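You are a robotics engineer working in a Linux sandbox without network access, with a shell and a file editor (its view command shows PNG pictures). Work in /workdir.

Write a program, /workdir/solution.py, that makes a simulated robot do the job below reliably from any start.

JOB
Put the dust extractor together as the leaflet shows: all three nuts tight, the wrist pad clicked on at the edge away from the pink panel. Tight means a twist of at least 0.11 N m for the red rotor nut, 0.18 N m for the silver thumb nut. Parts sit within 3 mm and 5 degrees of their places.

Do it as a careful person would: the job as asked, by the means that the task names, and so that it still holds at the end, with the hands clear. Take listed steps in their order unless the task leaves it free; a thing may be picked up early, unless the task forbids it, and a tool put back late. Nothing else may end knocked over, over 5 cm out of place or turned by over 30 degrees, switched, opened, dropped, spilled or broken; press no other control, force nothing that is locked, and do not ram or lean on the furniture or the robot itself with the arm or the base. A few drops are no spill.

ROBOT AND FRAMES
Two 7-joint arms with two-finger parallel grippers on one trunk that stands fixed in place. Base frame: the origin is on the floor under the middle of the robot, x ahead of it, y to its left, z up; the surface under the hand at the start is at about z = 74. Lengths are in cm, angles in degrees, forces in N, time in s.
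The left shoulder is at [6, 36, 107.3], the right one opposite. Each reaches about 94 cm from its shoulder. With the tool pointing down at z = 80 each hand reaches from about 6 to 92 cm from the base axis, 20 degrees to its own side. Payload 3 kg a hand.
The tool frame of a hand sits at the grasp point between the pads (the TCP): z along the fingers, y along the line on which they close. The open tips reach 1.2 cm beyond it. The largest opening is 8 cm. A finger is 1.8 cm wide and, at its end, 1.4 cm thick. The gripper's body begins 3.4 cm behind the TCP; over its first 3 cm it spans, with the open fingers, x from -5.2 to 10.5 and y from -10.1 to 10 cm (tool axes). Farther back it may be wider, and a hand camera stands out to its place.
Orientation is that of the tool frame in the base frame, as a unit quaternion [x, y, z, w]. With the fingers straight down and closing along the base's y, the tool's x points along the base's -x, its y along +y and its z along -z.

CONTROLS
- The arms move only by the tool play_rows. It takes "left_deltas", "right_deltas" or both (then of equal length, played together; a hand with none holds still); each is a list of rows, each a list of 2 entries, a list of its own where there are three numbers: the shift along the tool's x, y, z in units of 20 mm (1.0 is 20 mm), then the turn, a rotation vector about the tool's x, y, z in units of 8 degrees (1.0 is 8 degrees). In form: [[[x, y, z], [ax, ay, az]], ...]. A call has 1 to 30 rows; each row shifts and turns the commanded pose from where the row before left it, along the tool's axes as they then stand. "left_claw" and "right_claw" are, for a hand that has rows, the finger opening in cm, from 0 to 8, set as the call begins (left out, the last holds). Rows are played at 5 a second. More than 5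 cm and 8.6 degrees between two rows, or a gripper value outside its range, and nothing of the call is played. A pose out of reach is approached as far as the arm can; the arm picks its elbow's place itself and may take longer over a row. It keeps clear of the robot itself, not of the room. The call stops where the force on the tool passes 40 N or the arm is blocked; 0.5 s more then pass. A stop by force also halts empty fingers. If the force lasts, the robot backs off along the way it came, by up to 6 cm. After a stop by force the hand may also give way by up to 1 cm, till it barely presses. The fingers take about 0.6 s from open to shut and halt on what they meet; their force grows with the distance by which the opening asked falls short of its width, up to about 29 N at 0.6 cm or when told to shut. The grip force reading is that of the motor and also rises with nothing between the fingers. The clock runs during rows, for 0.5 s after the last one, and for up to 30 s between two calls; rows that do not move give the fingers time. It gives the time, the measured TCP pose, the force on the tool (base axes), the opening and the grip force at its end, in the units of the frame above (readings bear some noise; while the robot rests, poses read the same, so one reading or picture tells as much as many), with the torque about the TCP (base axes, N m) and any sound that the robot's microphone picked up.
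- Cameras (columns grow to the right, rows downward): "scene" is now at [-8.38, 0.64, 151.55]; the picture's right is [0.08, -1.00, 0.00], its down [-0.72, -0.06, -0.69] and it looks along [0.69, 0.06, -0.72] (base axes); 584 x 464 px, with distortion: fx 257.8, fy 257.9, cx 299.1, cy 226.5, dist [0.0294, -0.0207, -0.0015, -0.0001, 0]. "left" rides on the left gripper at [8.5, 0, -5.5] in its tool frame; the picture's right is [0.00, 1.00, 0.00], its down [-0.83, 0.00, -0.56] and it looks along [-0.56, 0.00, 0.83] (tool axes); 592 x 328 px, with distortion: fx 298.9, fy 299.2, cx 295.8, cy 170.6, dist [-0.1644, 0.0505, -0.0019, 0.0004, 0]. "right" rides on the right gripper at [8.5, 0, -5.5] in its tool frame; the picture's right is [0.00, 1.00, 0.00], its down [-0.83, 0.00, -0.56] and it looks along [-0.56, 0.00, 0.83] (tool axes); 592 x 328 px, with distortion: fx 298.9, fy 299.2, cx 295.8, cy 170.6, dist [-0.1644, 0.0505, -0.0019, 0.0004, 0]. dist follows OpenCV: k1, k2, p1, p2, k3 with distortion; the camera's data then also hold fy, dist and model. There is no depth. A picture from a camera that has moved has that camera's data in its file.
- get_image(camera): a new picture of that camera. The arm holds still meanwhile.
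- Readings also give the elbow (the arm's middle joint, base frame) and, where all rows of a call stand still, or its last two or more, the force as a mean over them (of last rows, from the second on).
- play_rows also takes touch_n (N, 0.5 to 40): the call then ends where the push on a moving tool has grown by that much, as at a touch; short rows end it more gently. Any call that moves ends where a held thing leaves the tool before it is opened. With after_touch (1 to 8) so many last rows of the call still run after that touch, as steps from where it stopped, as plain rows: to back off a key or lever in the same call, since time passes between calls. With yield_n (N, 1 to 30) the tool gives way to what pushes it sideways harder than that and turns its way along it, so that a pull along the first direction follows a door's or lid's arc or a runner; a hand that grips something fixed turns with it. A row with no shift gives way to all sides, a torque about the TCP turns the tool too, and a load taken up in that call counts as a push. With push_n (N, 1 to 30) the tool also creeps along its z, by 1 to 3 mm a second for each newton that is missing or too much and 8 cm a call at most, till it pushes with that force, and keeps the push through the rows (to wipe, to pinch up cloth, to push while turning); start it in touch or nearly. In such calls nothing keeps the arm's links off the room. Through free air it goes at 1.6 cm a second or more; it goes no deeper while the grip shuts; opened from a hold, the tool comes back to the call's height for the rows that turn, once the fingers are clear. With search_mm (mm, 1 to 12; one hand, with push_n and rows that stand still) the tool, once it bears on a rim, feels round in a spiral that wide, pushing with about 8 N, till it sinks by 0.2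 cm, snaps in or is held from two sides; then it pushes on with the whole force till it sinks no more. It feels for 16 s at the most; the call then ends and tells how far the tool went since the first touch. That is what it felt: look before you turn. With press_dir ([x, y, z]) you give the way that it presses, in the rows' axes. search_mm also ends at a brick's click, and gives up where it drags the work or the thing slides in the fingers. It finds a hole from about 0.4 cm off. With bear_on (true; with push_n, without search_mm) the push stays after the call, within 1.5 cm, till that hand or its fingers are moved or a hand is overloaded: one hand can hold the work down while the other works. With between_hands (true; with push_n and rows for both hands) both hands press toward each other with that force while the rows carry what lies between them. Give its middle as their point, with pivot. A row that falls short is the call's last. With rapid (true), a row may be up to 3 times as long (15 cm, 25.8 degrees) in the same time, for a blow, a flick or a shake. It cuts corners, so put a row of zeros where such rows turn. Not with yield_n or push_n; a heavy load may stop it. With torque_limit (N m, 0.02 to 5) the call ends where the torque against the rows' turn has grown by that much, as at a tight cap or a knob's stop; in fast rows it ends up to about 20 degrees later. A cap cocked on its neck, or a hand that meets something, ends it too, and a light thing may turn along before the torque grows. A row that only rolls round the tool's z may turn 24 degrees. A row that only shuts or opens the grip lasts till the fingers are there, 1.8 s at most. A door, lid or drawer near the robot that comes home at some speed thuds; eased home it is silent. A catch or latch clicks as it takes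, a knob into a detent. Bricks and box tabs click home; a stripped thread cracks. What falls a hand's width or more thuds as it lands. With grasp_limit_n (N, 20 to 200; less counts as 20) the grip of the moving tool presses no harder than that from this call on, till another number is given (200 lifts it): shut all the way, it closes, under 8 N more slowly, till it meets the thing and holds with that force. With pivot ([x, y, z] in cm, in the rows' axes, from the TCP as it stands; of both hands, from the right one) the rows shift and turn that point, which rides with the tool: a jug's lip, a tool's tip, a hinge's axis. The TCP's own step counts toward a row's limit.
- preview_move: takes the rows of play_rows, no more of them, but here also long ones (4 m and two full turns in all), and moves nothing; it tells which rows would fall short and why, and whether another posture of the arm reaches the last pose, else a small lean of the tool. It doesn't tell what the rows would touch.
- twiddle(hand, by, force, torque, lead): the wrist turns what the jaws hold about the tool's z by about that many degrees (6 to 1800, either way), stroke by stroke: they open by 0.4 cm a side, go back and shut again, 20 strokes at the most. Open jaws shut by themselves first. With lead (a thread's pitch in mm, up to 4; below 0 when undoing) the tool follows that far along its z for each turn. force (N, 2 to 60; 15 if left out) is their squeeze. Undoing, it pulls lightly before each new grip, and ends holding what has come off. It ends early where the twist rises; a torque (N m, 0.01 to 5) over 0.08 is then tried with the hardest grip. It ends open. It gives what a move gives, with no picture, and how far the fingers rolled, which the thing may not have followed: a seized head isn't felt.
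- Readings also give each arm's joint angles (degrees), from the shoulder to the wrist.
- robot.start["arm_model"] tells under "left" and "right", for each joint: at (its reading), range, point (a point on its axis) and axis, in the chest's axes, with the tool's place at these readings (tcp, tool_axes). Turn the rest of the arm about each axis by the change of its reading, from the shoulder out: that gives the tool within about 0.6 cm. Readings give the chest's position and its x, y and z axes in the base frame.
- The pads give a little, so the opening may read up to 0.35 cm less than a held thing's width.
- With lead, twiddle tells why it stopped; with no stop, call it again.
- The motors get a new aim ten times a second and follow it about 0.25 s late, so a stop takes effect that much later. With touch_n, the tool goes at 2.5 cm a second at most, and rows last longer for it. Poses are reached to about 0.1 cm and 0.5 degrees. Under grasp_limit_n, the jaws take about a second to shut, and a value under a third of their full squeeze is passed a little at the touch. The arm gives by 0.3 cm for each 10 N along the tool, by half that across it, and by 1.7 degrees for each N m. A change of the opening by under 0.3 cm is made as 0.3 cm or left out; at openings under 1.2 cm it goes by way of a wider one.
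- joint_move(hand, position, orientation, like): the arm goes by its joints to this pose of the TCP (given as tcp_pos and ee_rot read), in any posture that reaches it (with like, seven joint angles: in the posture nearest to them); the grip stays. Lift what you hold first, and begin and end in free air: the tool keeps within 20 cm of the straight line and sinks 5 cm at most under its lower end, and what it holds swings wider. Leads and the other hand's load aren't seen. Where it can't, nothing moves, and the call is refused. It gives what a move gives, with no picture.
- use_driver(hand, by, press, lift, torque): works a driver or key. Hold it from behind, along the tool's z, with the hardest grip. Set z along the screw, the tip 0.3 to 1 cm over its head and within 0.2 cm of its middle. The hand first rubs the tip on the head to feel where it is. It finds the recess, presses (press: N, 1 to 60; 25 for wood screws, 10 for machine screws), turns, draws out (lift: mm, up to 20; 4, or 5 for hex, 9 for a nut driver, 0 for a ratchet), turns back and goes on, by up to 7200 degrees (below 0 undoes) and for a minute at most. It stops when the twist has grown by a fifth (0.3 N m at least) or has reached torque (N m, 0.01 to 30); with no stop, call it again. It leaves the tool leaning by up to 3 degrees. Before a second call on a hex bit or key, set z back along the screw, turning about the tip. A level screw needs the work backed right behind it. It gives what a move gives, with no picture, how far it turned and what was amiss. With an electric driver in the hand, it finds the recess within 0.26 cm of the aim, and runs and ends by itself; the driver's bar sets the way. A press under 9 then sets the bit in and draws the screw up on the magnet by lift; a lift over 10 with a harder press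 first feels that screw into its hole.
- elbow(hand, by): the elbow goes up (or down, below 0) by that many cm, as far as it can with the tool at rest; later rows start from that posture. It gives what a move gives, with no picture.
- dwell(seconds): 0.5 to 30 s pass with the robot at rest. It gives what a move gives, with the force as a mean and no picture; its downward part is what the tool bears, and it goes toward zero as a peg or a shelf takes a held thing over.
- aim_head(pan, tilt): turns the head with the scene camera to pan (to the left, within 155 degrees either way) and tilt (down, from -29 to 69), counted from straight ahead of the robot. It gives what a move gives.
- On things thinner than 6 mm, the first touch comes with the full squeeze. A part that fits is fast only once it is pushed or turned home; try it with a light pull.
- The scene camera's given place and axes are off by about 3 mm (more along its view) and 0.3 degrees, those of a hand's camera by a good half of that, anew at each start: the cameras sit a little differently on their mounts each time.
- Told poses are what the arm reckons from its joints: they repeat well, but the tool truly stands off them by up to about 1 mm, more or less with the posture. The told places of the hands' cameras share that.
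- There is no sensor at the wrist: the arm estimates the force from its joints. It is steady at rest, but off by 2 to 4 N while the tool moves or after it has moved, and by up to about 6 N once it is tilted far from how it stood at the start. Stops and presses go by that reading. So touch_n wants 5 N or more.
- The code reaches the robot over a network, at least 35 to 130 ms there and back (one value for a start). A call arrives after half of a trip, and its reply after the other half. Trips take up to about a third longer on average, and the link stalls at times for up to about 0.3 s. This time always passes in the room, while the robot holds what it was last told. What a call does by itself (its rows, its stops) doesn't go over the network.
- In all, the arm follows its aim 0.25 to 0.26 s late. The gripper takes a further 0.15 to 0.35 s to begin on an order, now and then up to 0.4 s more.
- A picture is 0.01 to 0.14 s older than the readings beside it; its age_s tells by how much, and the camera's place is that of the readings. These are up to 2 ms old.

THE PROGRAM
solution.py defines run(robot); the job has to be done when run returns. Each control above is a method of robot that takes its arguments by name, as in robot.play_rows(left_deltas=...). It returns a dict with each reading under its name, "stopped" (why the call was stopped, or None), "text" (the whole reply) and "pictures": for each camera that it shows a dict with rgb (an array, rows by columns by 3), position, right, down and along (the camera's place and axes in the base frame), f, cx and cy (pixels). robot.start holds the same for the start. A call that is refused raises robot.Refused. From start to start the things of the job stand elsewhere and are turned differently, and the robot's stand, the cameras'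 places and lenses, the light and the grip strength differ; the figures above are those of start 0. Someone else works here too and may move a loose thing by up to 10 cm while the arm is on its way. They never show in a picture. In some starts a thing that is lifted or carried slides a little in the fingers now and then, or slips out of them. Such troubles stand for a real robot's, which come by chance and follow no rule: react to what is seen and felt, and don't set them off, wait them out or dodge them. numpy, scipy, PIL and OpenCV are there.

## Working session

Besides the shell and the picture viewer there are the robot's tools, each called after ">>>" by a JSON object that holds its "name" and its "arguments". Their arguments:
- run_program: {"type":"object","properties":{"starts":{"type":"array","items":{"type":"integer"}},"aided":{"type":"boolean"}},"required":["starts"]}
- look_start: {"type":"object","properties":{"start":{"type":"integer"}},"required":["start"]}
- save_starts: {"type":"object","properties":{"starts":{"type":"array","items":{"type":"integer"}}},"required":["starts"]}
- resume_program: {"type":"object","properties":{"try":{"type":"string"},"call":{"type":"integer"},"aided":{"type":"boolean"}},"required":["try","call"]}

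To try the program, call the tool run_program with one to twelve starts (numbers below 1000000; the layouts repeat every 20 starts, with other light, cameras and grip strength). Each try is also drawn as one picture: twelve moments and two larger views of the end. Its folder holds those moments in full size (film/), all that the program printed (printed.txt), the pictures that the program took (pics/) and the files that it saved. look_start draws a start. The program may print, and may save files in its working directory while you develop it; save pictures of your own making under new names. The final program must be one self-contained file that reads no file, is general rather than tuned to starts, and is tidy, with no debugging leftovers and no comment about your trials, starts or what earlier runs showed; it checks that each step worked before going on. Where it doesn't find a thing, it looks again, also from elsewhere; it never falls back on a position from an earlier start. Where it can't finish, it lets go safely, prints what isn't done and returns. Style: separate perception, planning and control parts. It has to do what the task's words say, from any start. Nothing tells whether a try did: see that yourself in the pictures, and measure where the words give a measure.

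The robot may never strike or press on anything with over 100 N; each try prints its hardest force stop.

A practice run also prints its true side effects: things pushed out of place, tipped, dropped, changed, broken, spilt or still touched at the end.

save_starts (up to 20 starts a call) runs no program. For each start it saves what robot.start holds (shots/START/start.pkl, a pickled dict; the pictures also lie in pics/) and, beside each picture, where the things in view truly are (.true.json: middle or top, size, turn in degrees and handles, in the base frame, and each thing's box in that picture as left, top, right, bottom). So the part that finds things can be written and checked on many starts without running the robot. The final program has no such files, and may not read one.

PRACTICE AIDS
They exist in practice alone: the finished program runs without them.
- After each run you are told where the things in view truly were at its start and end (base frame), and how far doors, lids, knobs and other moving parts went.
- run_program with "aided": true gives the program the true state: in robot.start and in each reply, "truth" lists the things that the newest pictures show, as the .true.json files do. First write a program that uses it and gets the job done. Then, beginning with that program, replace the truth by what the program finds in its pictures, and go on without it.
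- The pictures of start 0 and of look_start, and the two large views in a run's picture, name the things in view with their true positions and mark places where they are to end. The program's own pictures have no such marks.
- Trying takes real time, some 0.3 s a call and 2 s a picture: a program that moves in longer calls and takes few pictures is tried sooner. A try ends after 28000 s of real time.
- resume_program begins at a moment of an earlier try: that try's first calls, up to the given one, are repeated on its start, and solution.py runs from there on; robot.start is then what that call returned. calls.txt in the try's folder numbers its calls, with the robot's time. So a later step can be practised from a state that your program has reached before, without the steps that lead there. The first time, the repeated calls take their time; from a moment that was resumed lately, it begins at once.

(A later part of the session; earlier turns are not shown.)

View /workdir/v/a.png

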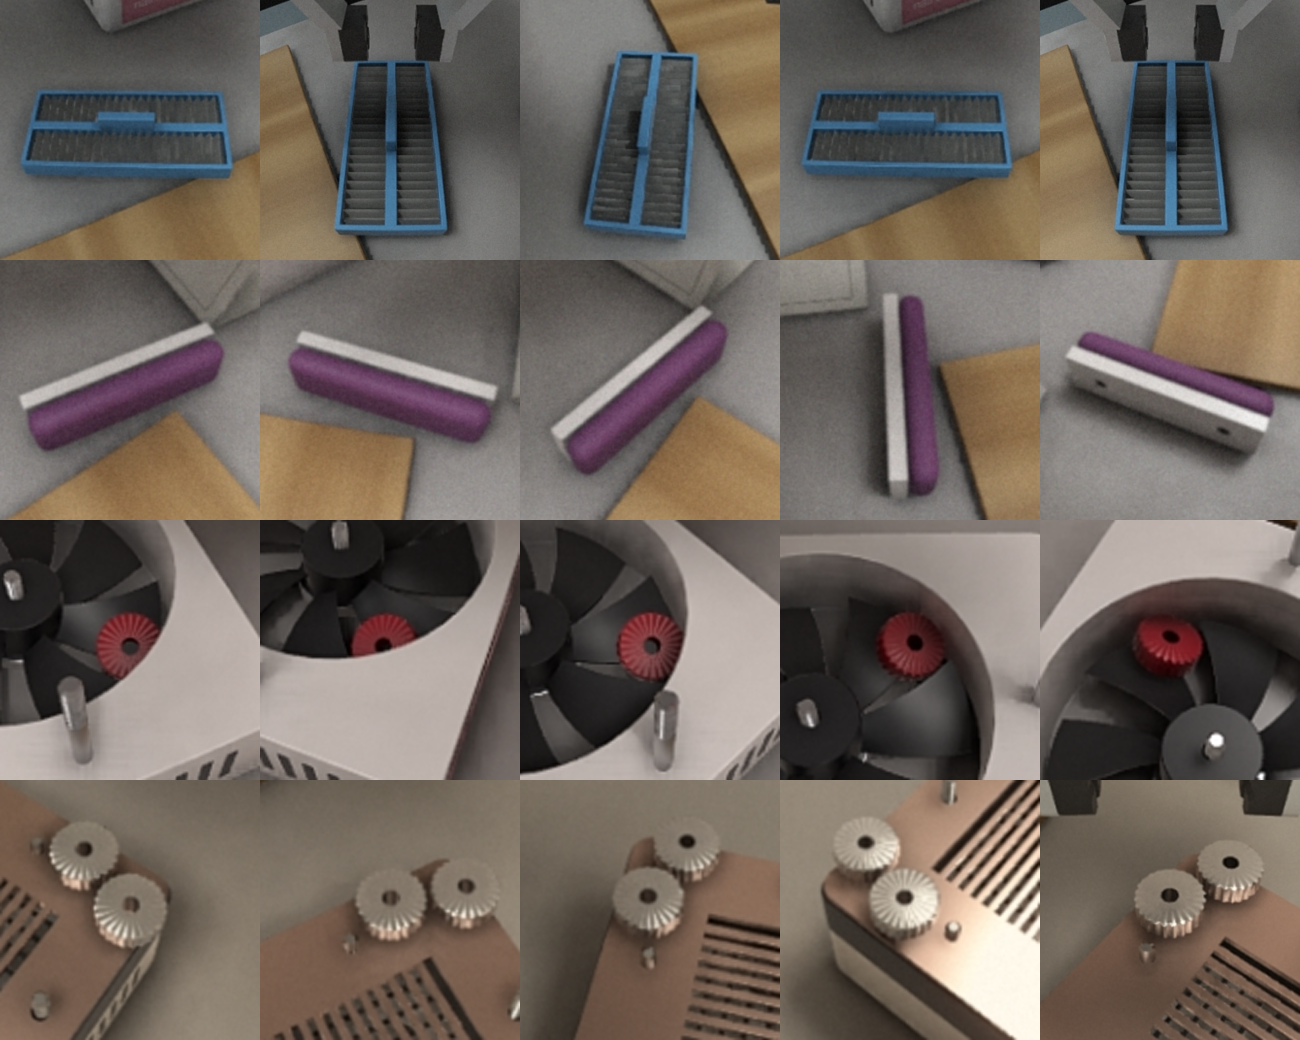

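```bash
cd /workdir && wc -l src/*.py && cat src/a_*.py src/b_*.py
```

```text
   82 src/a_geometry.py
  231 src/b_models.py
  161 src/c_view.py
  226 src/d_search.py
  140 src/e_scene.py
  344 src/f_plan.py
  534 src/g_control.py
 1718 total
"""Assembles the dust extractor with two arms and their hand cameras.

The file has five parts: geometry, the parts' models, perception, planning and
control. Lengths are in cm, angles in degrees, forces in N and twists in N m.
"""
import itertools
import re
from dataclasses import dataclass

import cv2
import numpy as np
from scipy import ndimage
from scipy.spatial.transform import Rotation


# ----------------------------------------------------------------------------
# Geometry
# ----------------------------------------------------------------------------

def rotation(vector):
    """Rotation matrix of a rotation vector in degrees."""
    return cv2.Rodrigues(np.radians(np.asarray(vector, float)))[0]


def rotation_vector(matrix):
    return Rotation.from_matrix(matrix).as_rotvec(degrees=True)


def nearest_angle(angle, reference=0.0, period=360.0):
    """The angle, give or take whole periods, that lies nearest the reference."""
    return reference + (angle - reference + period / 2) % period - period / 2


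def unit(vectors):
    return vectors / np.maximum(np.linalg.norm(vectors, axis=-1, keepdims=True), 1e-9)


def beyond(vector, length):
    """What is left of a vector when that length is taken off it."""
    return unit(vector) * max(np.linalg.norm(vector) - length, 0)


class Pose:
    """A rigid placement: position p and rotation matrix R."""

    def __init__(self, p=(0, 0, 0), R=np.eye(3)):
        self.p = np.array(p, float)
        self.R = np.array(R, float)

    @staticmethod
    def level(p, yaw=0.0):
        return Pose(p, rotation([0, 0, yaw]))

    def __matmul__(self, other):
        return Pose(self.apply(other.p), self.R @ other.R)

    def apply(self, points):
        return np.asarray(points, float) @ self.R.T + self.p

    def inverse(self):
        return Pose(-self.R.T @ self.p, self.R.T)

    def shifted(self, by):
        return Pose(self.p + by, self.R)

    def raised(self, by):
        return self.shifted([0, 0, by])

    def gap(self, other):
        """Distance to another pose, seen from above."""
        return np.linalg.norm((self.p - other.p)[:2])

    @property
    def yaw(self):
        return np.degrees(np.arctan2(self.R[1, 0] - self.R[0, 1], self.R[0, 0] + self.R[1, 1]))

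    @property
    def tilt(self):
        return np.degrees(np.arccos(np.clip(self.R[2, 2], -1, 1)))


HALF_TURN = Pose.level((0, 0, 0), 180)

# ----------------------------------------------------------------------------
# Models of the parts. A part's origin is the middle of its underside.
# ----------------------------------------------------------------------------

@dataclass
class Edges:
    """Points on a body's edges, each with its direction and its two faces' normals."""
    point: np.ndarray
    along: np.ndarray
    face1: np.ndarray
    face2: np.ndarray
    smooth: np.ndarray

    def __add__(self, other):
        return Edges(*(np.concatenate(pair) for pair in zip(vars(self).values(), vars(other).values())))

    def where(self, keep):
        return Edges(*(values[keep] for values in vars(self).values()))

    def placed(self, pose):
        directions = (values @ pose.R.T for values in (self.along, self.face1, self.face2))
        return Edges(pose.apply(self.point), *directions, self.smooth)

    def at(self, x=0.0, y=0.0, z=0.0):
        return self.placed(Pose((x, y, z)))

    def paired(self, x, y=0.0):
        return self.at(x, y) + self.at(-x, y)

    def thinned(self, count):
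        return self.where(slice(None, None, len(self.point) // count + 1))

    def shown_to(self, eyes):
        """A sharp edge shows if one of its faces does; a smooth one only as an outline."""
        first, second = (eyes @ face.T > (face * self.point).sum(1) for face in (self.face1, self.face2))
        return np.where(self.smooth, first != second, first | second)


def outline(hx, hy, corner, step):
    """Points and outward normals along a rectangle with round corners."""
    points, normals = [], []
    arc = max(4, round(corner * np.pi / 2 / step)) if corner > 0.1 else 0
    for side in range(4):
        turn = rotation([0, 0, 90 * side])
        out, half = ((hx, hy), (hy, hx))[side % 2]
        margin = half - (corner or 0.25)
        count = round(2 * margin / step)
        local = [([out, margin * ((2 * i + 1) / count - 1), 0], [1, 0, 0]) for i in range(count)]
        for angle in (np.arange(arc) + 0.5) * np.pi / 2 / max(arc, 1):
            normal = np.array([np.cos(angle), np.sin(angle), 0])
            local.append((corner * normal + [out - corner, half - corner, 0], normal))
        points += [turn @ p for p, _ in local]
        normals += [turn @ n for _, n in local]
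    return np.array(points), np.array(normals)


TOP, SIDE, FOOT, POCKET, BELOW = (0, 90), (0, 0), (0, -90), (90, 90), (-90, -90)
UP = np.array([0.0, 0.0, 1.0])


def ring(hx, hy, corner, z, slopes=TOP, smooth=False, step=0.5):
    """A level edge, with the body on its left. The slopes are the elevations of its faces' normals."""
    points, out = outline(hx, hy, corner, step)
    faces = [out * np.cos(a) + UP * np.sin(a) for a in np.radians(slopes)]
    along = np.cross(UP, -out if slopes in (POCKET, BELOW) else out)
    return Edges(points + UP * z, along, *faces, np.full(len(points), smooth))


def circle(radius, z, slopes=TOP, step=0.3):
    return ring(radius, radius, radius, z, slopes, step=step)


def cylinder(radius, heights):
    """The upright outline of a cylinder, whichever side it is seen from."""
    angles, z = (a.ravel() for a in np.meshgrid(np.arange(0, 360, 10), heights))
    out, before, after = (np.stack([np.cos(a), np.sin(a), 0 * a], 1)
                          for a in np.radians([angles, angles - 5, angles + 5]))
    return Edges(out * radius + np.outer(z, UP), np.tile(UP, (len(z), 1)), before, after, np.ones(len(z), bool))


def curve(points):
    """A free edge through these points."""
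    points = np.asarray(points, float)
    up = np.tile(UP, (len(points) - 1, 1))
    return Edges((points[1:] + points[:-1]) / 2, unit(np.diff(points, axis=0)), up, up, np.zeros(len(up), bool))


def rotor_blades():
    def polar(radius, angle, z):
        return np.stack(np.broadcast_arrays(radius * np.cos(np.radians(angle)), radius * np.sin(np.radians(angle)), z), 1)

    out = np.linspace(0.25, 1, 7)
    radius, sweep = 1.7 + 3.9 * out, -11.9 + 13.8 * out
    across = np.linspace(0, 1, 8)
    blade = (curve(polar(radius, sweep, 0.12))
             + curve(polar(5.6, sweep[-1] + 34.8 * across, 0.13 + 0.88 * across))
             + curve(polar(radius, sweep + 35, 0.93 + 0.08 * out)[::-1]))
    return sum((blade.placed(Pose.level((0, 0, 0), 360 / 7 * k)) for k in range(1, 7)), blade)


def bore(height, step):
    return circle(0.31, height, POCKET, step) + circle(0.31, 0, BELOW, step)


def nut_edges(radius, low, high, top):
    rim = circle(radius, high, step=0.25) + circle(radius - 0.02, low, FOOT, step=0.25)
    return rim + cylinder(radius, np.linspace(low + 0.15, high - 0.15, 3)) + bore(top, 0.3) + circle(0.8, 0, BELOW)


def cartridge_edges():
    windows = ring(1.11, 5.81, 0, 1.26, POCKET, step=0.4).paired(1.41)
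    behind_tab = (abs(windows.point[:, 0]) < 1) & (abs(windows.point[:, 1]) < 3)
    return ring(2.79, 6.09, 0, 1.26, step=0.4) + windows.where(~behind_tab)


def grille_edges():
    slots = ring(5.99, 4.7, 0, 0.28, POCKET).at(0, -1.3)
    return (ring(9, 7, 0.85, 0.28) + slots.where(abs(slots.along[:, 1]) > 0.9) + circle(0.33, 0.28, POCKET).paired(STUD_X)
            + circle(0.87, 1.52).at(0, -0.5))


def pad_edges():
    edges = ring(5.45, 1.5, 0, 0, FOOT, step=0.3) + ring(5.45, 1.5, 0, 0.85, SIDE, step=0.6)
    for slope in range(-30, 90, 10):
        inset, z = 0.9 * (1 - np.cos(np.radians(slope))), 1.4 + 0.9 * np.sin(np.radians(slope))
        edges += ring(5.51 - inset, 1.61 - inset, max(0.74 - inset, 0.11), z, (slope - 5, slope + 5), True, 0.3)
    return edges


@dataclass(eq=False)
class Kind:
    """What a kind of part looks like and how it is held."""
    name: str
    size: tuple            # half length, half width and height
    period: float          # the turn after which its edges look the same; 0 if it is round
    edges: Edges           # all edges worth fitting
    contour: Edges         # the edges across which its tint falls off
    tint: tuple            # weights of log red, green and blue that set it off from its surroundings
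    spots: list            # points that have its colour
    colour: tuple          # the ranges of lightness, red over green and blue over green at these points
    grip: tuple            # where the TCP holds it
    headings: tuple        # the hand's headings on it, give or take half a turn; none if any will do
    width: float           # the opening that reads when it is held
    opening: float         # the opening with which the fingers come and go

    @property
    def radius(self):
        return self.size[0] if self.size[0] == self.size[1] else np.hypot(*self.size[:2])


class Block:
    """A box, or a cylinder if it is as long as it is wide, of a half length, half width and height."""

    def __init__(self, size, pose):
        self.size, self.pose = size, pose
        self.corner = size[0] if size[0] == size[1] else 0.7

    @property
    def centre(self):
        return self.pose.apply(UP * self.size[2] / 2)

    def extent(self, directions):
        """How far it reaches from its middle along these directions of its own."""
        half = np.array([self.size[0] - self.corner, self.size[1] - self.corner, self.size[2] / 2])
        return abs(directions) @ half + self.corner * np.linalg.norm(directions[..., :2], axis=-1)

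    def footprint(self):
        return self.pose.apply(outline(self.size[0] + 0.1, self.size[1] + 0.1, self.corner + 0.1, 1.0)[0])

    def hull(self):
        foot = self.footprint()
        return np.vstack([foot, foot + self.pose.R[:, 2] * self.size[2]])

    def aside(self, points):
        """How far these points lie outside its footprint; below zero inside."""
        out = abs(self.pose.inverse().apply(points)[..., :2]) - self.size[:2] + self.corner
        return np.linalg.norm(np.maximum(out, 0), axis=-1) + np.minimum(out.max(-1), 0) - self.corner

    def distance(self, points, rise=1.0):
        """How clear of it these points are, beside it or above it; a height counts rise times."""
        return np.maximum(self.aside(points), rise * (self.pose.inverse().apply(points)[..., 2] - self.size[2]))


class Part(Block):
    def __init__(self, kind, pose):
        super().__init__(kind.size, pose)
        self.kind = kind

    def levelled(self):
        return Part(self.kind, Pose.level(self.centre - UP * self.size[2] / 2, self.pose.yaw))


def spots(xs, ys, z):
    return [(x * i, y * j, z) for x in xs for y in ys for i in (-1, 1) for j in (-1, 1)]


STUD_X = 7.6
LIGHT, DARK, MAGENTA = (0, 0, 1), (-1, 0, 0.4), (1, -2, 1)
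ANY, NEUTRAL = (-9, 9), ((-0.25, 0.3), (-0.3, 0.25))
HOUSING_TOP = ring(9, 7, 0.88, 4.53) + circle(6.05, 4.53, POCKET, 0.5)
HOUSING_SIDES = ring(9, 7, 0.88, 0.26, FOOT) + cylinder(0.3, np.arange(5.2, 9, 0.4)).paired(STUD_X)
FRAME_BAYS = ring(2.91, 6.2, 0, 2.75, POCKET).paired(3.31) + circle(0.35, 2.75, POCKET).paired(STUD_X)

HOUSING = Kind(
    "housing", (9, 7, 9.3), 180, HOUSING_TOP + HOUSING_SIDES, HOUSING_TOP,
    LIGHT, spots((5.5, 7.5), (4, 6), 4.53), ((-0.2, 9), *NEUTRAL), (0, 0, 4.2), (), 0.55, 2.5)
ROTOR = Kind(
    "rotor", (5.6, 5.6, 1.9), 360 / 7, rotor_blades() + circle(1.7, 1.89) + circle(0.32, 1.89, POCKET), rotor_blades(),
    DARK, spots((0.5, 1), (0.5, 1), 1.89), ((-9, -0.45), ANY, ANY), (0, 0, 2.35), (), 3.3, 5.0)
RED_NUT = Kind(
    "red nut", (1.25, 1.25, 1.1), 0, nut_edges(1.245, 0.27, 1.03, 1.11), circle(1.245, 0.8),
    (1, -1, 0), spots((0.4, 0.7), (0.4, 0.7), 1.05), (ANY, (0.7, 9), (-0.2, 0.9)), (0, 0, 1.35), (), 2.38, 4.0)
SILVER_NUT = Kind(
    "silver nut", (1.3, 1.3, 1.3), 0, nut_edges(1.3, 0.44, 1.23, 1.31),
    circle(1.3, 1.23) + bore(1.3, 0.06),
    LIGHT, spots((0.4, 0.7), (0.4, 0.7), 1.25), ((-0.8, 9), *NEUTRAL), (0, 0, 1.45), (), 2.47, 4.0)
FRAME = Kind(
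    "frame", (9, 7, 2.8), 180, ring(8.98, 6.98, 0.82, 2.75) + ring(8.98, 6.98, 0.82, 0, FOOT) + FRAME_BAYS,
    ring(9.2, 7.2, 0.9, 1.6),
    DARK, spots((7, 8.3), (2, 4, 6), 2.75), ((-9, -0.1), *NEUTRAL), (0, 0, 2.2), (90,), 0.77, 2.6)
CARTRIDGE = Kind(
    "cartridge", (2.8, 6.1, 2.4), 180, cartridge_edges() + ring(2.79, 6.09, 0, 0, FOOT, step=0.4), cartridge_edges(),
    (-1, 0, 1), spots((0.1, 2.65), (4, 5), 1.26), (ANY, (-9, -0.15), (0.05, 9)), (0, 0, 2.65), (90,), 0.53, 2.0)
GRILLE = Kind(
    "grille", (9, 7, 1.6), 180, grille_edges(), ring(9, 7, 0.85, 0.28),
    MAGENTA, spots((7, 8.3), (2, 4, 6), 0.28), ((-0.35, 9), (0.08, 0.6), (-0.3, 0.15)),
    (0, -0.5, 1.65), (90, 65, 115), 1.71, 3.4)
PAD = Kind(
    "wrist pad", (5.5, 1.6, 2.3), 180, pad_edges(), ring(5.4, 1.55, 0.7, 1.6, step=0.3),
    MAGENTA, spots((1, 3, 4.7), (0.5,), 2.3), (ANY, (0.3, 1.2), (0.25, 1.2)), (0, 0, 1.5), (0,), 3.15, 4.7)
```

```bash
cd /workdir && cat src/c_*.py src/d_*.py
```

```text
# ----------------------------------------------------------------------------
# Perception
# ----------------------------------------------------------------------------

TABLE, BOARD_TOP = 74.0, 74.8
WORKSPACE = np.array([[22.0, -62.0], [95.0, 62.0]])
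FINGER_TIP = [(x, y, z) for x in (-1.05, 1.05) for y in (-0.12, 1.6) for z in (-1.0, 1.3)]
FINGER_ROOT = [(x, y, z) for x in (-1.3, 1.3) for y, z in ((-0.1, -0.6), (1.7, 0.0), (0.2, -4.0), (3.0, -4.0))]


class View:
    """One picture, with its camera's place and the pixels that the hand hides."""

    def __init__(self, picture, tool, opening, mount):
        self.image = cv2.GaussianBlur(picture["rgb"].astype(np.float32), (0, 0), 0.6)
        self.focal = np.array([picture["f"], picture["fy"]])
        self.centre = np.array([picture["cx"], picture["cy"]])
        self.distortion = picture["dist"]
        axes = np.stack([picture[name] for name in ("right", "down", "along")], 1)
        self.told = Pose(picture["position"], Rotation.from_matrix(axes).as_matrix())
        self.camera = self.told @ mount
        self.tool = tool
        red, green, blue = np.log(self.image + 8).transpose(2, 0, 1)
        lightness = (red + green + blue) / 3 - np.log(np.percentile(self.image.mean(2), 60) + 8)
        self.colour = np.float32(np.stack([lightness, red - green, blue - green], -1))
        self.fields = {}
        self.free = np.zeros(self.image.shape[:2], np.uint8)
        self.free[3:-3, 3:-3] = 1
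        for side in (-1, 1):
            for piece in (FINGER_TIP, FINGER_ROOT):
                self.hide(tool.apply((np.array(piece) + [0, opening / 2, 0]) * [1, side, 1]))

    def project(self, points):
        local = (points - self.camera.p) @ self.camera.R
        depth = np.maximum(local[..., 2], 0.1)
        x, y = local[..., 0] / depth, local[..., 1] / depth
        k1, k2, p1, p2, k3 = self.distortion
        r2 = np.minimum(x * x + y * y, 3.0)
        gain = 1 + r2 * (k1 + r2 * (k2 + r2 * k3))
        bent = [x * gain + 2 * p1 * x * y + p2 * (r2 + 2 * x * x), y * gain + p1 * (r2 + 2 * y * y) + 2 * p2 * x * y]
        return np.stack(bent, -1) * self.focal + self.centre

    def hide(self, points):
        """Marks what lies behind the hull of these points as not seen."""
        pixels = np.clip(self.project(points), -5000, 5000).astype(np.int32)
        cv2.fillConvexPoly(self.free, cv2.convexHull(pixels), 0)
        self.fields = {}

    def sample(self, image, pixels):
        pixels = np.clip(pixels, -1000, 2000).astype(np.float32)
        return cv2.remap(image, pixels, None, cv2.INTER_LINEAR, borderMode=cv2.BORDER_REPLICATE)

    def in_picture(self, pixels):
        return np.all((pixels > 0) & (pixels < self.free.shape[::-1]), -1)

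    def sees(self, pixels):
        height, width = self.free.shape
        column, row = (np.clip(pixels[..., i], 0, size - 1).astype(int) for i, size in enumerate((width, height)))
        return self.free[row, column] > 0

    def shows(self, part):
        """The share of a part's outline that is in view."""
        return self.sees(self.project(part.hull())).mean()

    def scale_at(self, point):
        """Pixels to the cm."""
        return self.focal[0] / np.linalg.norm(self.camera.p - point)

    def colours(self, points):
        """The colours at those of the points that show."""
        pixels = self.project(points)
        return self.sample(self.colour, pixels[None])[0][self.sees(pixels)]

    def likeness(self, kind):
        """Two pictures: how well each pixel has the kind's colour (0 to 1), and its tint."""
        if kind not in self.fields:
            low, high = np.float32(kind.colour).T
            off = np.maximum(np.maximum(low - self.colour, self.colour - high), 0).sum(-1)
            self.fields[kind] = np.exp(-(off / 0.2) ** 2), np.log(self.image + 8) @ np.float32(kind.tint)
        return self.fields[kind]

    def edge_field(self, blur):
        """The direction of the picture's edges, as the cosine and sine of twice their angle, blurred."""
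        blur = max(1, round(2 * blur)) / 2
        if blur not in self.fields:
            gy, gx = np.gradient(self.image, axis=(0, 1))
            xx, yy, xy = (gx * gx).sum(2), (gy * gy).sum(2), (gx * gy).sum(2)
            doubled = np.stack([xx - yy, 2 * xy], -1) * (self.free / (xx + yy + 8.0 ** 2))[..., None]
            self.fields[blur] = cv2.GaussianBlur(doubled.astype(np.float32), (0, 0), blur)
        return self.fields[blur]

    def trace(self, edges):
        """The edge points that should show, with their pixels and unit normals in the picture."""
        edges = edges.where(edges.shown_to(self.camera.p))
        pixels = self.project(edges.point)
        run = self.project(edges.point + 0.01 * edges.along) - pixels
        keep = self.sees(pixels)
        return edges.point[keep], pixels[keep], unit(run[keep])[:, ::-1] * [1, -1]

    def nearest_edges(self, pixels, normals, reach):
        """For each pixel: how far along its normal the picture has an edge, and how clear that is (0 to 1)."""
        steps = np.arange(-reach - 1.0, reach + 1.01, 0.5)
        line = pixels[:, None] + steps[:, None] * normals[:, None]
        beside = (normals[:, ::-1] * [1, -1])[:, None]
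        left, centre, right = (self.sample(self.image, line + k * beside) for k in (-1.2, 0, 1.2))
        colours = (left + centre + right) / 3
        slope = np.linalg.norm(colours[:, 2:] - colours[:, :-2], axis=2)
        sideways = np.linalg.norm(left - right, axis=2)[:, 2:-2] / 2.4
        before, middle, after = slope[:, :-2], slope[:, 1:-1], slope[:, 2:]
        peak = (middle >= before) & (middle > after)
        merit = peak * np.sqrt(middle) * np.exp(-0.5 * (steps[2:-2] / (0.7 * reach)) ** 2)
        pick = np.arange(len(pixels)), merit.argmax(1)
        before, middle, after = before[pick], middle[pick], after[pick]
        offset = steps[2:-2][pick[1]] + 0.25 * (after - before) / np.maximum(2 * middle - before - after, 1e-6)
        found = peak[pick]
        return np.where(found, offset, 0.0), found * middle ** 2 / (middle ** 2 + (3 * sideways[pick]) ** 2 + 4.0 ** 2)


def edge_equations(view, edges, origin, reach):
    """Pixel offsets to the picture's edges, their clearness and their slopes for the body's and the camera's motion."""
    points, pixels, normals = view.trace(edges)
    if len(points) == 0:
        return np.zeros(0), np.zeros(0), np.zeros((0, 12))
    offset, clear = view.nearest_edges(pixels, normals, reach)
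    push = np.stack([((view.project(points + 0.01 * axis) - pixels) * normals).sum(1) * 100 for axis in np.eye(3)], 1)
    body = [push, np.radians(np.cross(points - origin, push))]
    camera = [-push @ view.camera.R, -np.radians(np.cross(points - view.camera.p, push)) @ view.camera.R]
    return offset, clear, np.hstack(body + camera)


def fit(edges, start, views, slack, reaches=(5, 3, 2, 2), axes=np.eye(3), mount_slack=None):
    """Moves a model from a starting pose onto the pictures' edges.

    slack says how far it is expected to be off: three shifts and three turns, along the given axes.
    With mount_slack the camera's seat on the hand is fitted as well and the views are corrected.
    """
    slack = np.r_[slack, mount_slack or np.full(6, 1e-5)]
    change, pose = np.zeros(12), start
    cameras = [view.camera for view in views]
    for reach in reaches:
        placed = edges.placed(pose)
        offset, clear, slopes = map(np.concatenate, zip(*(edge_equations(v, placed, pose.p, reach) for v in views)))
        slopes[:, :3], slopes[:, 3:6] = slopes[:, :3] @ axes, slopes[:, 3:6] @ axes
        step = np.zeros(12)
        for tolerance in np.array([1.0, 0.5, 0.3, 0.25]) * reach:
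            weight = clear / (1 + ((offset - slopes @ step) / tolerance) ** 2)
            normal = slopes.T @ (slopes * weight[:, None]) + np.diag(slack ** -2)
            step = np.linalg.solve(normal, slopes.T @ (weight * offset) - change / slack ** 2)
        change += step
        pose = Pose(start.p + axes @ change[:3], rotation(axes @ change[3:6]) @ start.R)
        for view, camera in zip(views, cameras):
            view.camera = camera @ Pose(change[6:9], rotation(change[9:]))
    return pose


def support(edges, pose, view, least=0.0):
    """The share of the model's edges in view that a picture confirms; less if under the least share is in view."""
    placed = edges.placed(pose)
    offset, clear, _ = edge_equations(view, placed, pose.p, 3)
    return float(clear @ np.exp(-0.5 * offset ** 2) / max(len(offset), least * placed.shown_to(view.camera.p).sum(), 1))


FAINT, LIKELY, SURE = 0.3, 0.45, 0.62   # merits of a sighting


def grid(*spans):
    """All combinations of evenly spaced values; each span is (half range, count)."""
    values = [np.linspace(-half, half, count) if count > 1 else [0.0] for half, count in spans]
    return np.stack(np.meshgrid(*values), -1).reshape(-1, len(spans))


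def scan(edges, start, views, shifts, turns, blur, pivot=(0, 0, 0)):
    """Tries all these shifts and turns about a pivot in the body. Returns each turn's best pose, best first."""
    fields = [view.edge_field(blur * view.scale_at(start.p)) for view in views]
    ranked = []
    for turn in turns:
        R = rotation(turn) @ start.R
        pose = Pose(start.apply(pivot) - R @ pivot, R)
        placed = edges.placed(pose)
        total, count = np.zeros(len(shifts)), 10
        for view, edge_field in zip(views, fields):
            points, _, normals = view.trace(placed)
            if len(points):
                every = len(points) // 90 + 1
                nx, ny = normals[::every].T
                sampled = view.sample(edge_field, view.project(points[::every] + shifts[:, None]))
                total += every * (sampled[..., 0] @ (nx * nx - ny * ny) + sampled[..., 1] @ (2 * nx * ny))
                count += len(points)
        ranked.append((total.max() / count, pose.shifted(shifts[total.argmax()])))
    return [pose for _, pose in sorted(ranked, key=lambda entry: -entry[0])]


def colour_match(kind, pose, view):
    """The share of the kind's spots in view that have its colour."""
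    pixels = view.project(pose.apply(kind.spots))
    matches = view.sample(view.likeness(kind)[0], pixels[None])[0][view.sees(pixels)]
    return min(1.0, matches.sum() / max(0.8 * len(matches), 1))


def bore_match(nut, view):
    """How clearly the end of a nut that faces the camera shows a dark bore, from 0 to 1."""
    facing = unit(view.camera.p - nut.centre) @ nut.pose.R[:, 2]
    end = UP * nut.size[2] * (facing > 0)
    middle, around = (view.colours(nut.pose.apply(circle(radius, 0).point + end))[:, 0] for radius in (0.11, 0.62))
    if abs(facing) < 0.25 or min(len(middle), len(around)) < 10:
        return 0.0
    return np.clip((np.percentile(around, 10) - middle.mean()) / 0.25, 0, 1)


def agreement(part, view, least=0.0):
    """How well one picture bears a part out, from 0 to 1."""
    return support(part.kind.edges, part.pose, view, least) * colour_match(part.kind, part.pose, view)


def merit(part, views):
    """How sure it is that a part lies as given, from 0 to 1. In one view of three or more it may be covered."""
    views = [view for view in views if view.shows(part) > 0.3]
    best = sorted(agreement(part, view, 0.5) for view in views)[len(views) > 2:]
    bored = max([0] + [bore_match(part, view) for view in views]) if part.kind is SILVER_NUT else 1
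    return sum(best) / max(len(best), 1.5) * bored


def distinct(sightings):
    """The sightings, as merit and part, best first and without repeats of one part."""
    kept = []
    for sighting in sorted(sightings, key=lambda entry: -entry[0]):
        if all(other.aside(sighting[1].centre) > 0.3 for _, other in kept):
            kept.append(sighting)
    return kept


def candidates(kind, view, area, floor):
    """Rough level poses at which the picture has the kind's contour, found in a top view of it."""
    cell = np.clip(kind.size[1] / 12, 0.1, 0.3)
    margin = int(kind.radius / cell) + 2
    x, y = np.meshgrid(*(np.arange(a - margin * cell, b + margin * cell, cell) for a, b in zip(*area)), indexing="ij")
    pixels = view.project(np.stack([x, y, np.full_like(x, floor + kind.contour.point[:, 2].mean())], -1))
    blur = 0.4 * cell * view.focal[0] / max(view.camera.p[2] - floor, 10)
    slope = np.stack(np.gradient(view.sample(cv2.GaussianBlur(view.likeness(kind)[1], (0, 0), blur), pixels)), -1)
    slope *= view.sees(pixels)[..., None] / np.sqrt((slope ** 2).sum(-1, keepdims=True) + 0.04 ** 2)
    slope = cv2.GaussianBlur(slope.astype(np.float32), (0, 0), 0.8)

    yaws = np.arange(0, kind.period, 40 / kind.radius) if kind.period else np.zeros(1)
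    scores = []
    for yaw in yaws:
        contour = kind.contour.placed(Pose.level((0, 0, 0), yaw))
        template = np.zeros((2 * margin + 1, 2 * margin + 1, 2), np.float32)
        rows, columns = (np.round(contour.point[:, :2] / cell).astype(int) + margin).T
        np.add.at(template, (rows, columns), np.cross(UP, contour.along)[:, :2] / len(rows))
        scores.append(cv2.matchTemplate(slope, template, cv2.TM_CCORR))
    best, turn = np.max(scores, 0), np.argmax(scores, 0)
    peaks = np.argwhere((best == ndimage.maximum_filter(best, int(kind.size[1] / cell) | 1)) & (best > 0.12))
    peaks = sorted(map(tuple, peaks), key=lambda peak: -best[peak])[:3 if kind.period else 10]
    return [Pose.level([*(area[0] + np.array(peak) * cell), floor], yaws[turn[peak]]) for peak in peaks]


NUT_LEANS = [(0, 0, 0)] + [lean * np.array([np.cos(a), np.sin(a), 0])
                           for lean, count in ((22, 8), (44, 14)) for a in np.arange(count) * 2 * np.pi / count]


def settle(kind, rough, views, depth):
    """Turns a rough pose from the first view, which may be too high by depth, into a fitted part, with its merit."""
    shown = views[:1] + [view for view in views[1:] if view.shows(Part(kind, rough)) > 0.6]
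    towards = views[0].camera.p - rough.p
    if kind.period:
        yaws = grid((0, 1), (0, 1), (25 / kind.radius, 5))
        rough = scan(kind.edges, rough, views[:1], grid((0.75, 7), (0.75, 7), (0, 1)), yaws, 0.12)[0]
        shifts, turns, slack, tries = grid((0.2, 5), (0.2, 5), (0, 1)), yaws / 2, (0.5, 0.5, 0.4, 3, 3, 3), 1
    else:
        shifts, turns, slack, tries = grid((0.6, 9), (0.6, 9), (0, 1)), NUT_LEANS, (0.5, 0.5, 0.2, 10, 10, 0.01), 3
    shifts = np.vstack([shifts - drop * towards / towards[2] for drop in np.arange(0, depth + 0.01, 0.4)])
    starts = scan(kind.edges, rough, shown, shifts, turns, 0.06, UP * kind.size[2] / 2)[:tries]
    parts = [Part(kind, fit(kind.edges, start, shown, slack, (4, 3, 2, 2))) for start in starts]
    return max(((merit(part, views), part) for part in parts), key=lambda entry: entry[0])


def find_level(kind, views, area, floor=BOARD_TOP, depth=BOARD_TOP - TABLE):
    """Parts that rest about level at a floor's height or up to depth lower, as merit and part, best first."""
    sightings = []
    for first in views:
        ordered = [first] + [view for view in views if view is not first]
        for rough in candidates(kind, first, area, floor):
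            known = any(sure > SURE and part.pose.gap(rough) < 1 for sure, part in sightings)
            if not known and colour_match(kind, rough, first) > 0.02:
                sightings.append(settle(kind, rough, ordered, depth))
    return distinct(sightings)


def is_twin(centres, twins):
    return np.any([np.linalg.norm(centres - twin.centre, axis=-1) < 1 for twin in twins], 0)


def rate(kind, turns, places, view, blur):
    """A rough merit of many poses at once, which forgives errors of about blur."""
    eyes = np.einsum("nij,ni->nj", turns, view.camera.p - places)
    colour, tint = view.likeness(kind)

    def pixels_of(points):
        return view.project((turns @ np.transpose(points)).transpose(0, 2, 1) + places[:, None])

    def mean(values, pixels, shown):
        seen = view.sees(pixels) & shown
        return (values * seen).sum(1) / (0.7 * seen.sum(1) + 0.3 * shown.sum(1) + 1)

    pixels = pixels_of(kind.spots)
    score = 0.5 * mean(view.sample(colour, pixels), pixels, np.ones(pixels.shape[:2], bool))
    contour = kind.contour.thinned(32)
    inner, outer = (pixels_of(contour.point + side * blur * np.cross(UP, contour.along)) for side in (1, -1))
    contrast = np.tanh((view.sample(tint, inner) - view.sample(tint, outer)) / 0.15)
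    score += min(1, 2 * blur) * mean(contrast, outer, contour.shown_to(eyes))
    if blur < 0.13 * kind.size[1] + 0.1:
        edges = kind.edges.thinned(90)
        pixels = pixels_of(edges.point)
        x, y = unit(pixels_of(edges.point + 0.05 * edges.along) - pixels).transpose(2, 0, 1)
        field = view.sample(view.edge_field(0.5 * blur * view.scale_at(places.mean(0))), pixels)
        score += 2 * mean(field[..., 0] * (y * y - x * x) - field[..., 1] * 2 * x * y, pixels, edges.shown_to(eyes))
    return score


class Search:
    """Finds a part in any attitude: many random guesses are rated, and the best are improved by ever finer kicks."""

    def __init__(self, kind, views, area, floors, twins):
        """floors holds the least and the greatest height of its foot; twins are like parts that are not meant."""
        self.kind, self.views, self.area, self.floors, self.twins = kind, views, area, floors, twins
        self.middle = UP * kind.size[2] / 2
        self.random = np.random.default_rng(0)

    def depth(self, turns):
        """How far the lowest point lies under the middle."""
        return Block(self.kind.size, Pose()).extent(turns[:, 2])

    def guesses(self, count):
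        random, (low, high) = self.random, self.floors
        steepest = random.choice([0, 60, 180 if self.kind.size[1] < 3 else 30], count)
        angles = random.random((count, 3)) * np.c_[np.full(count, 360), steepest, np.full(count, 360)]
        turns = Rotation.from_euler("ZYZ", angles, degrees=True).as_matrix()
        foot = low + random.random(count) * random.choice([min(high - low, 1), high - low], count)
        return turns, np.c_[random.uniform(*self.area, (count, 2)), foot + self.depth(turns)]

    def rate(self, turns, centres, blur):
        places, foot = centres - turns @ self.middle, centres[:, 2] - self.depth(turns)
        batches = [slice(start, start + 2000) for start in range(0, len(turns), 2000)]
        scores = sum(np.concatenate([rate(self.kind, turns[batch], places[batch], view, blur) for batch in batches])
                     for view in self.views)
        return scores - np.maximum(abs(foot - np.clip(foot, *self.floors)) - 0.3, 0) - 9 * is_twin(centres, self.twins)

    def improve(self, turns, centres, blur, brood=24):
        kicks = self.random.normal(0, blur, (len(turns), brood, 6)) * self.random.uniform(0.2, 1, (len(turns), brood, 1))
        kicks[:, 0] = 0
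        centres = (centres[:, None] + kicks[..., :3]).reshape(-1, 3)
        turns = Rotation.from_rotvec(kicks[..., 3:].reshape(-1, 3) / (0.6 * self.kind.radius)).as_matrix() @ turns.repeat(brood, 0)
        scores = self.rate(turns, centres, blur).reshape(-1, brood)
        best = scores.argmax(1) + brood * np.arange(len(scores))
        return turns[best], centres[best], scores.max(1)

    def sightings(self):
        """The best poses found, as merit and part, best first."""
        blur = min(1.5, 0.35 * self.kind.size[1])
        turns, centres = self.guesses(int(np.clip(np.prod(self.area[1] - self.area[0]) * 120 / blur, 3e4, 4e5)))
        scores = self.rate(turns, centres, blur)
        for keep, blur in zip((600, 300, 150, 80, 40, 20), np.geomspace(blur, 0.1 + 0.008 * self.kind.size[1], 6)):
            order = np.argsort(-scores)[:10 * keep]
            _, first, group = np.unique(np.round(centres[order, :2] / self.kind.size[1]), True, True, axis=0)
            crowded = np.array([np.sum(group[:i] == group[i]) for i in range(len(order))]) >= keep / 6
            order = order[~crowded][:keep]
            turns, centres = turns[order], centres[order]
            for _ in range(3):
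                turns, centres, scores = self.improve(turns, centres, blur)
        starts = [Pose(centre - turn @ self.middle, turn) for turn, centre in zip(turns, centres)]
        parts = [Part(self.kind, fit(self.kind.edges, start, self.views, (0.5, 0.5, 0.5, 5, 5, 5), (4, 3, 2, 2))) for start in starts]
        return distinct((merit(part, self.views), part) for part in parts)


def area_around(p, reach):
    """The least and the greatest x and y of a square on the table."""
    return np.clip(p[:2], *WORKSPACE) + np.array([[-reach], [reach]])


def find(kind, looks, floors=(TABLE, BOARD_TOP), twins=()):
    """Sightings of a part, as merit and part, best first. A look holds some views and the area to search in them."""
    sightings = [sighting for views, area in looks for sighting in find_level(kind, views, area)
                 if not is_twin(sighting[1].centre, twins)]
    if floors[1] > BOARD_TOP + 1 or all(sure < SURE for sure, _ in sightings):
        sightings += [sighting for look in looks for sighting in Search(kind, *look, floors, twins).sightings()]
    return [(sure, part) for sure, part in distinct(sightings) if sure > FAINT and not is_twin(part.centre, twins)]
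```

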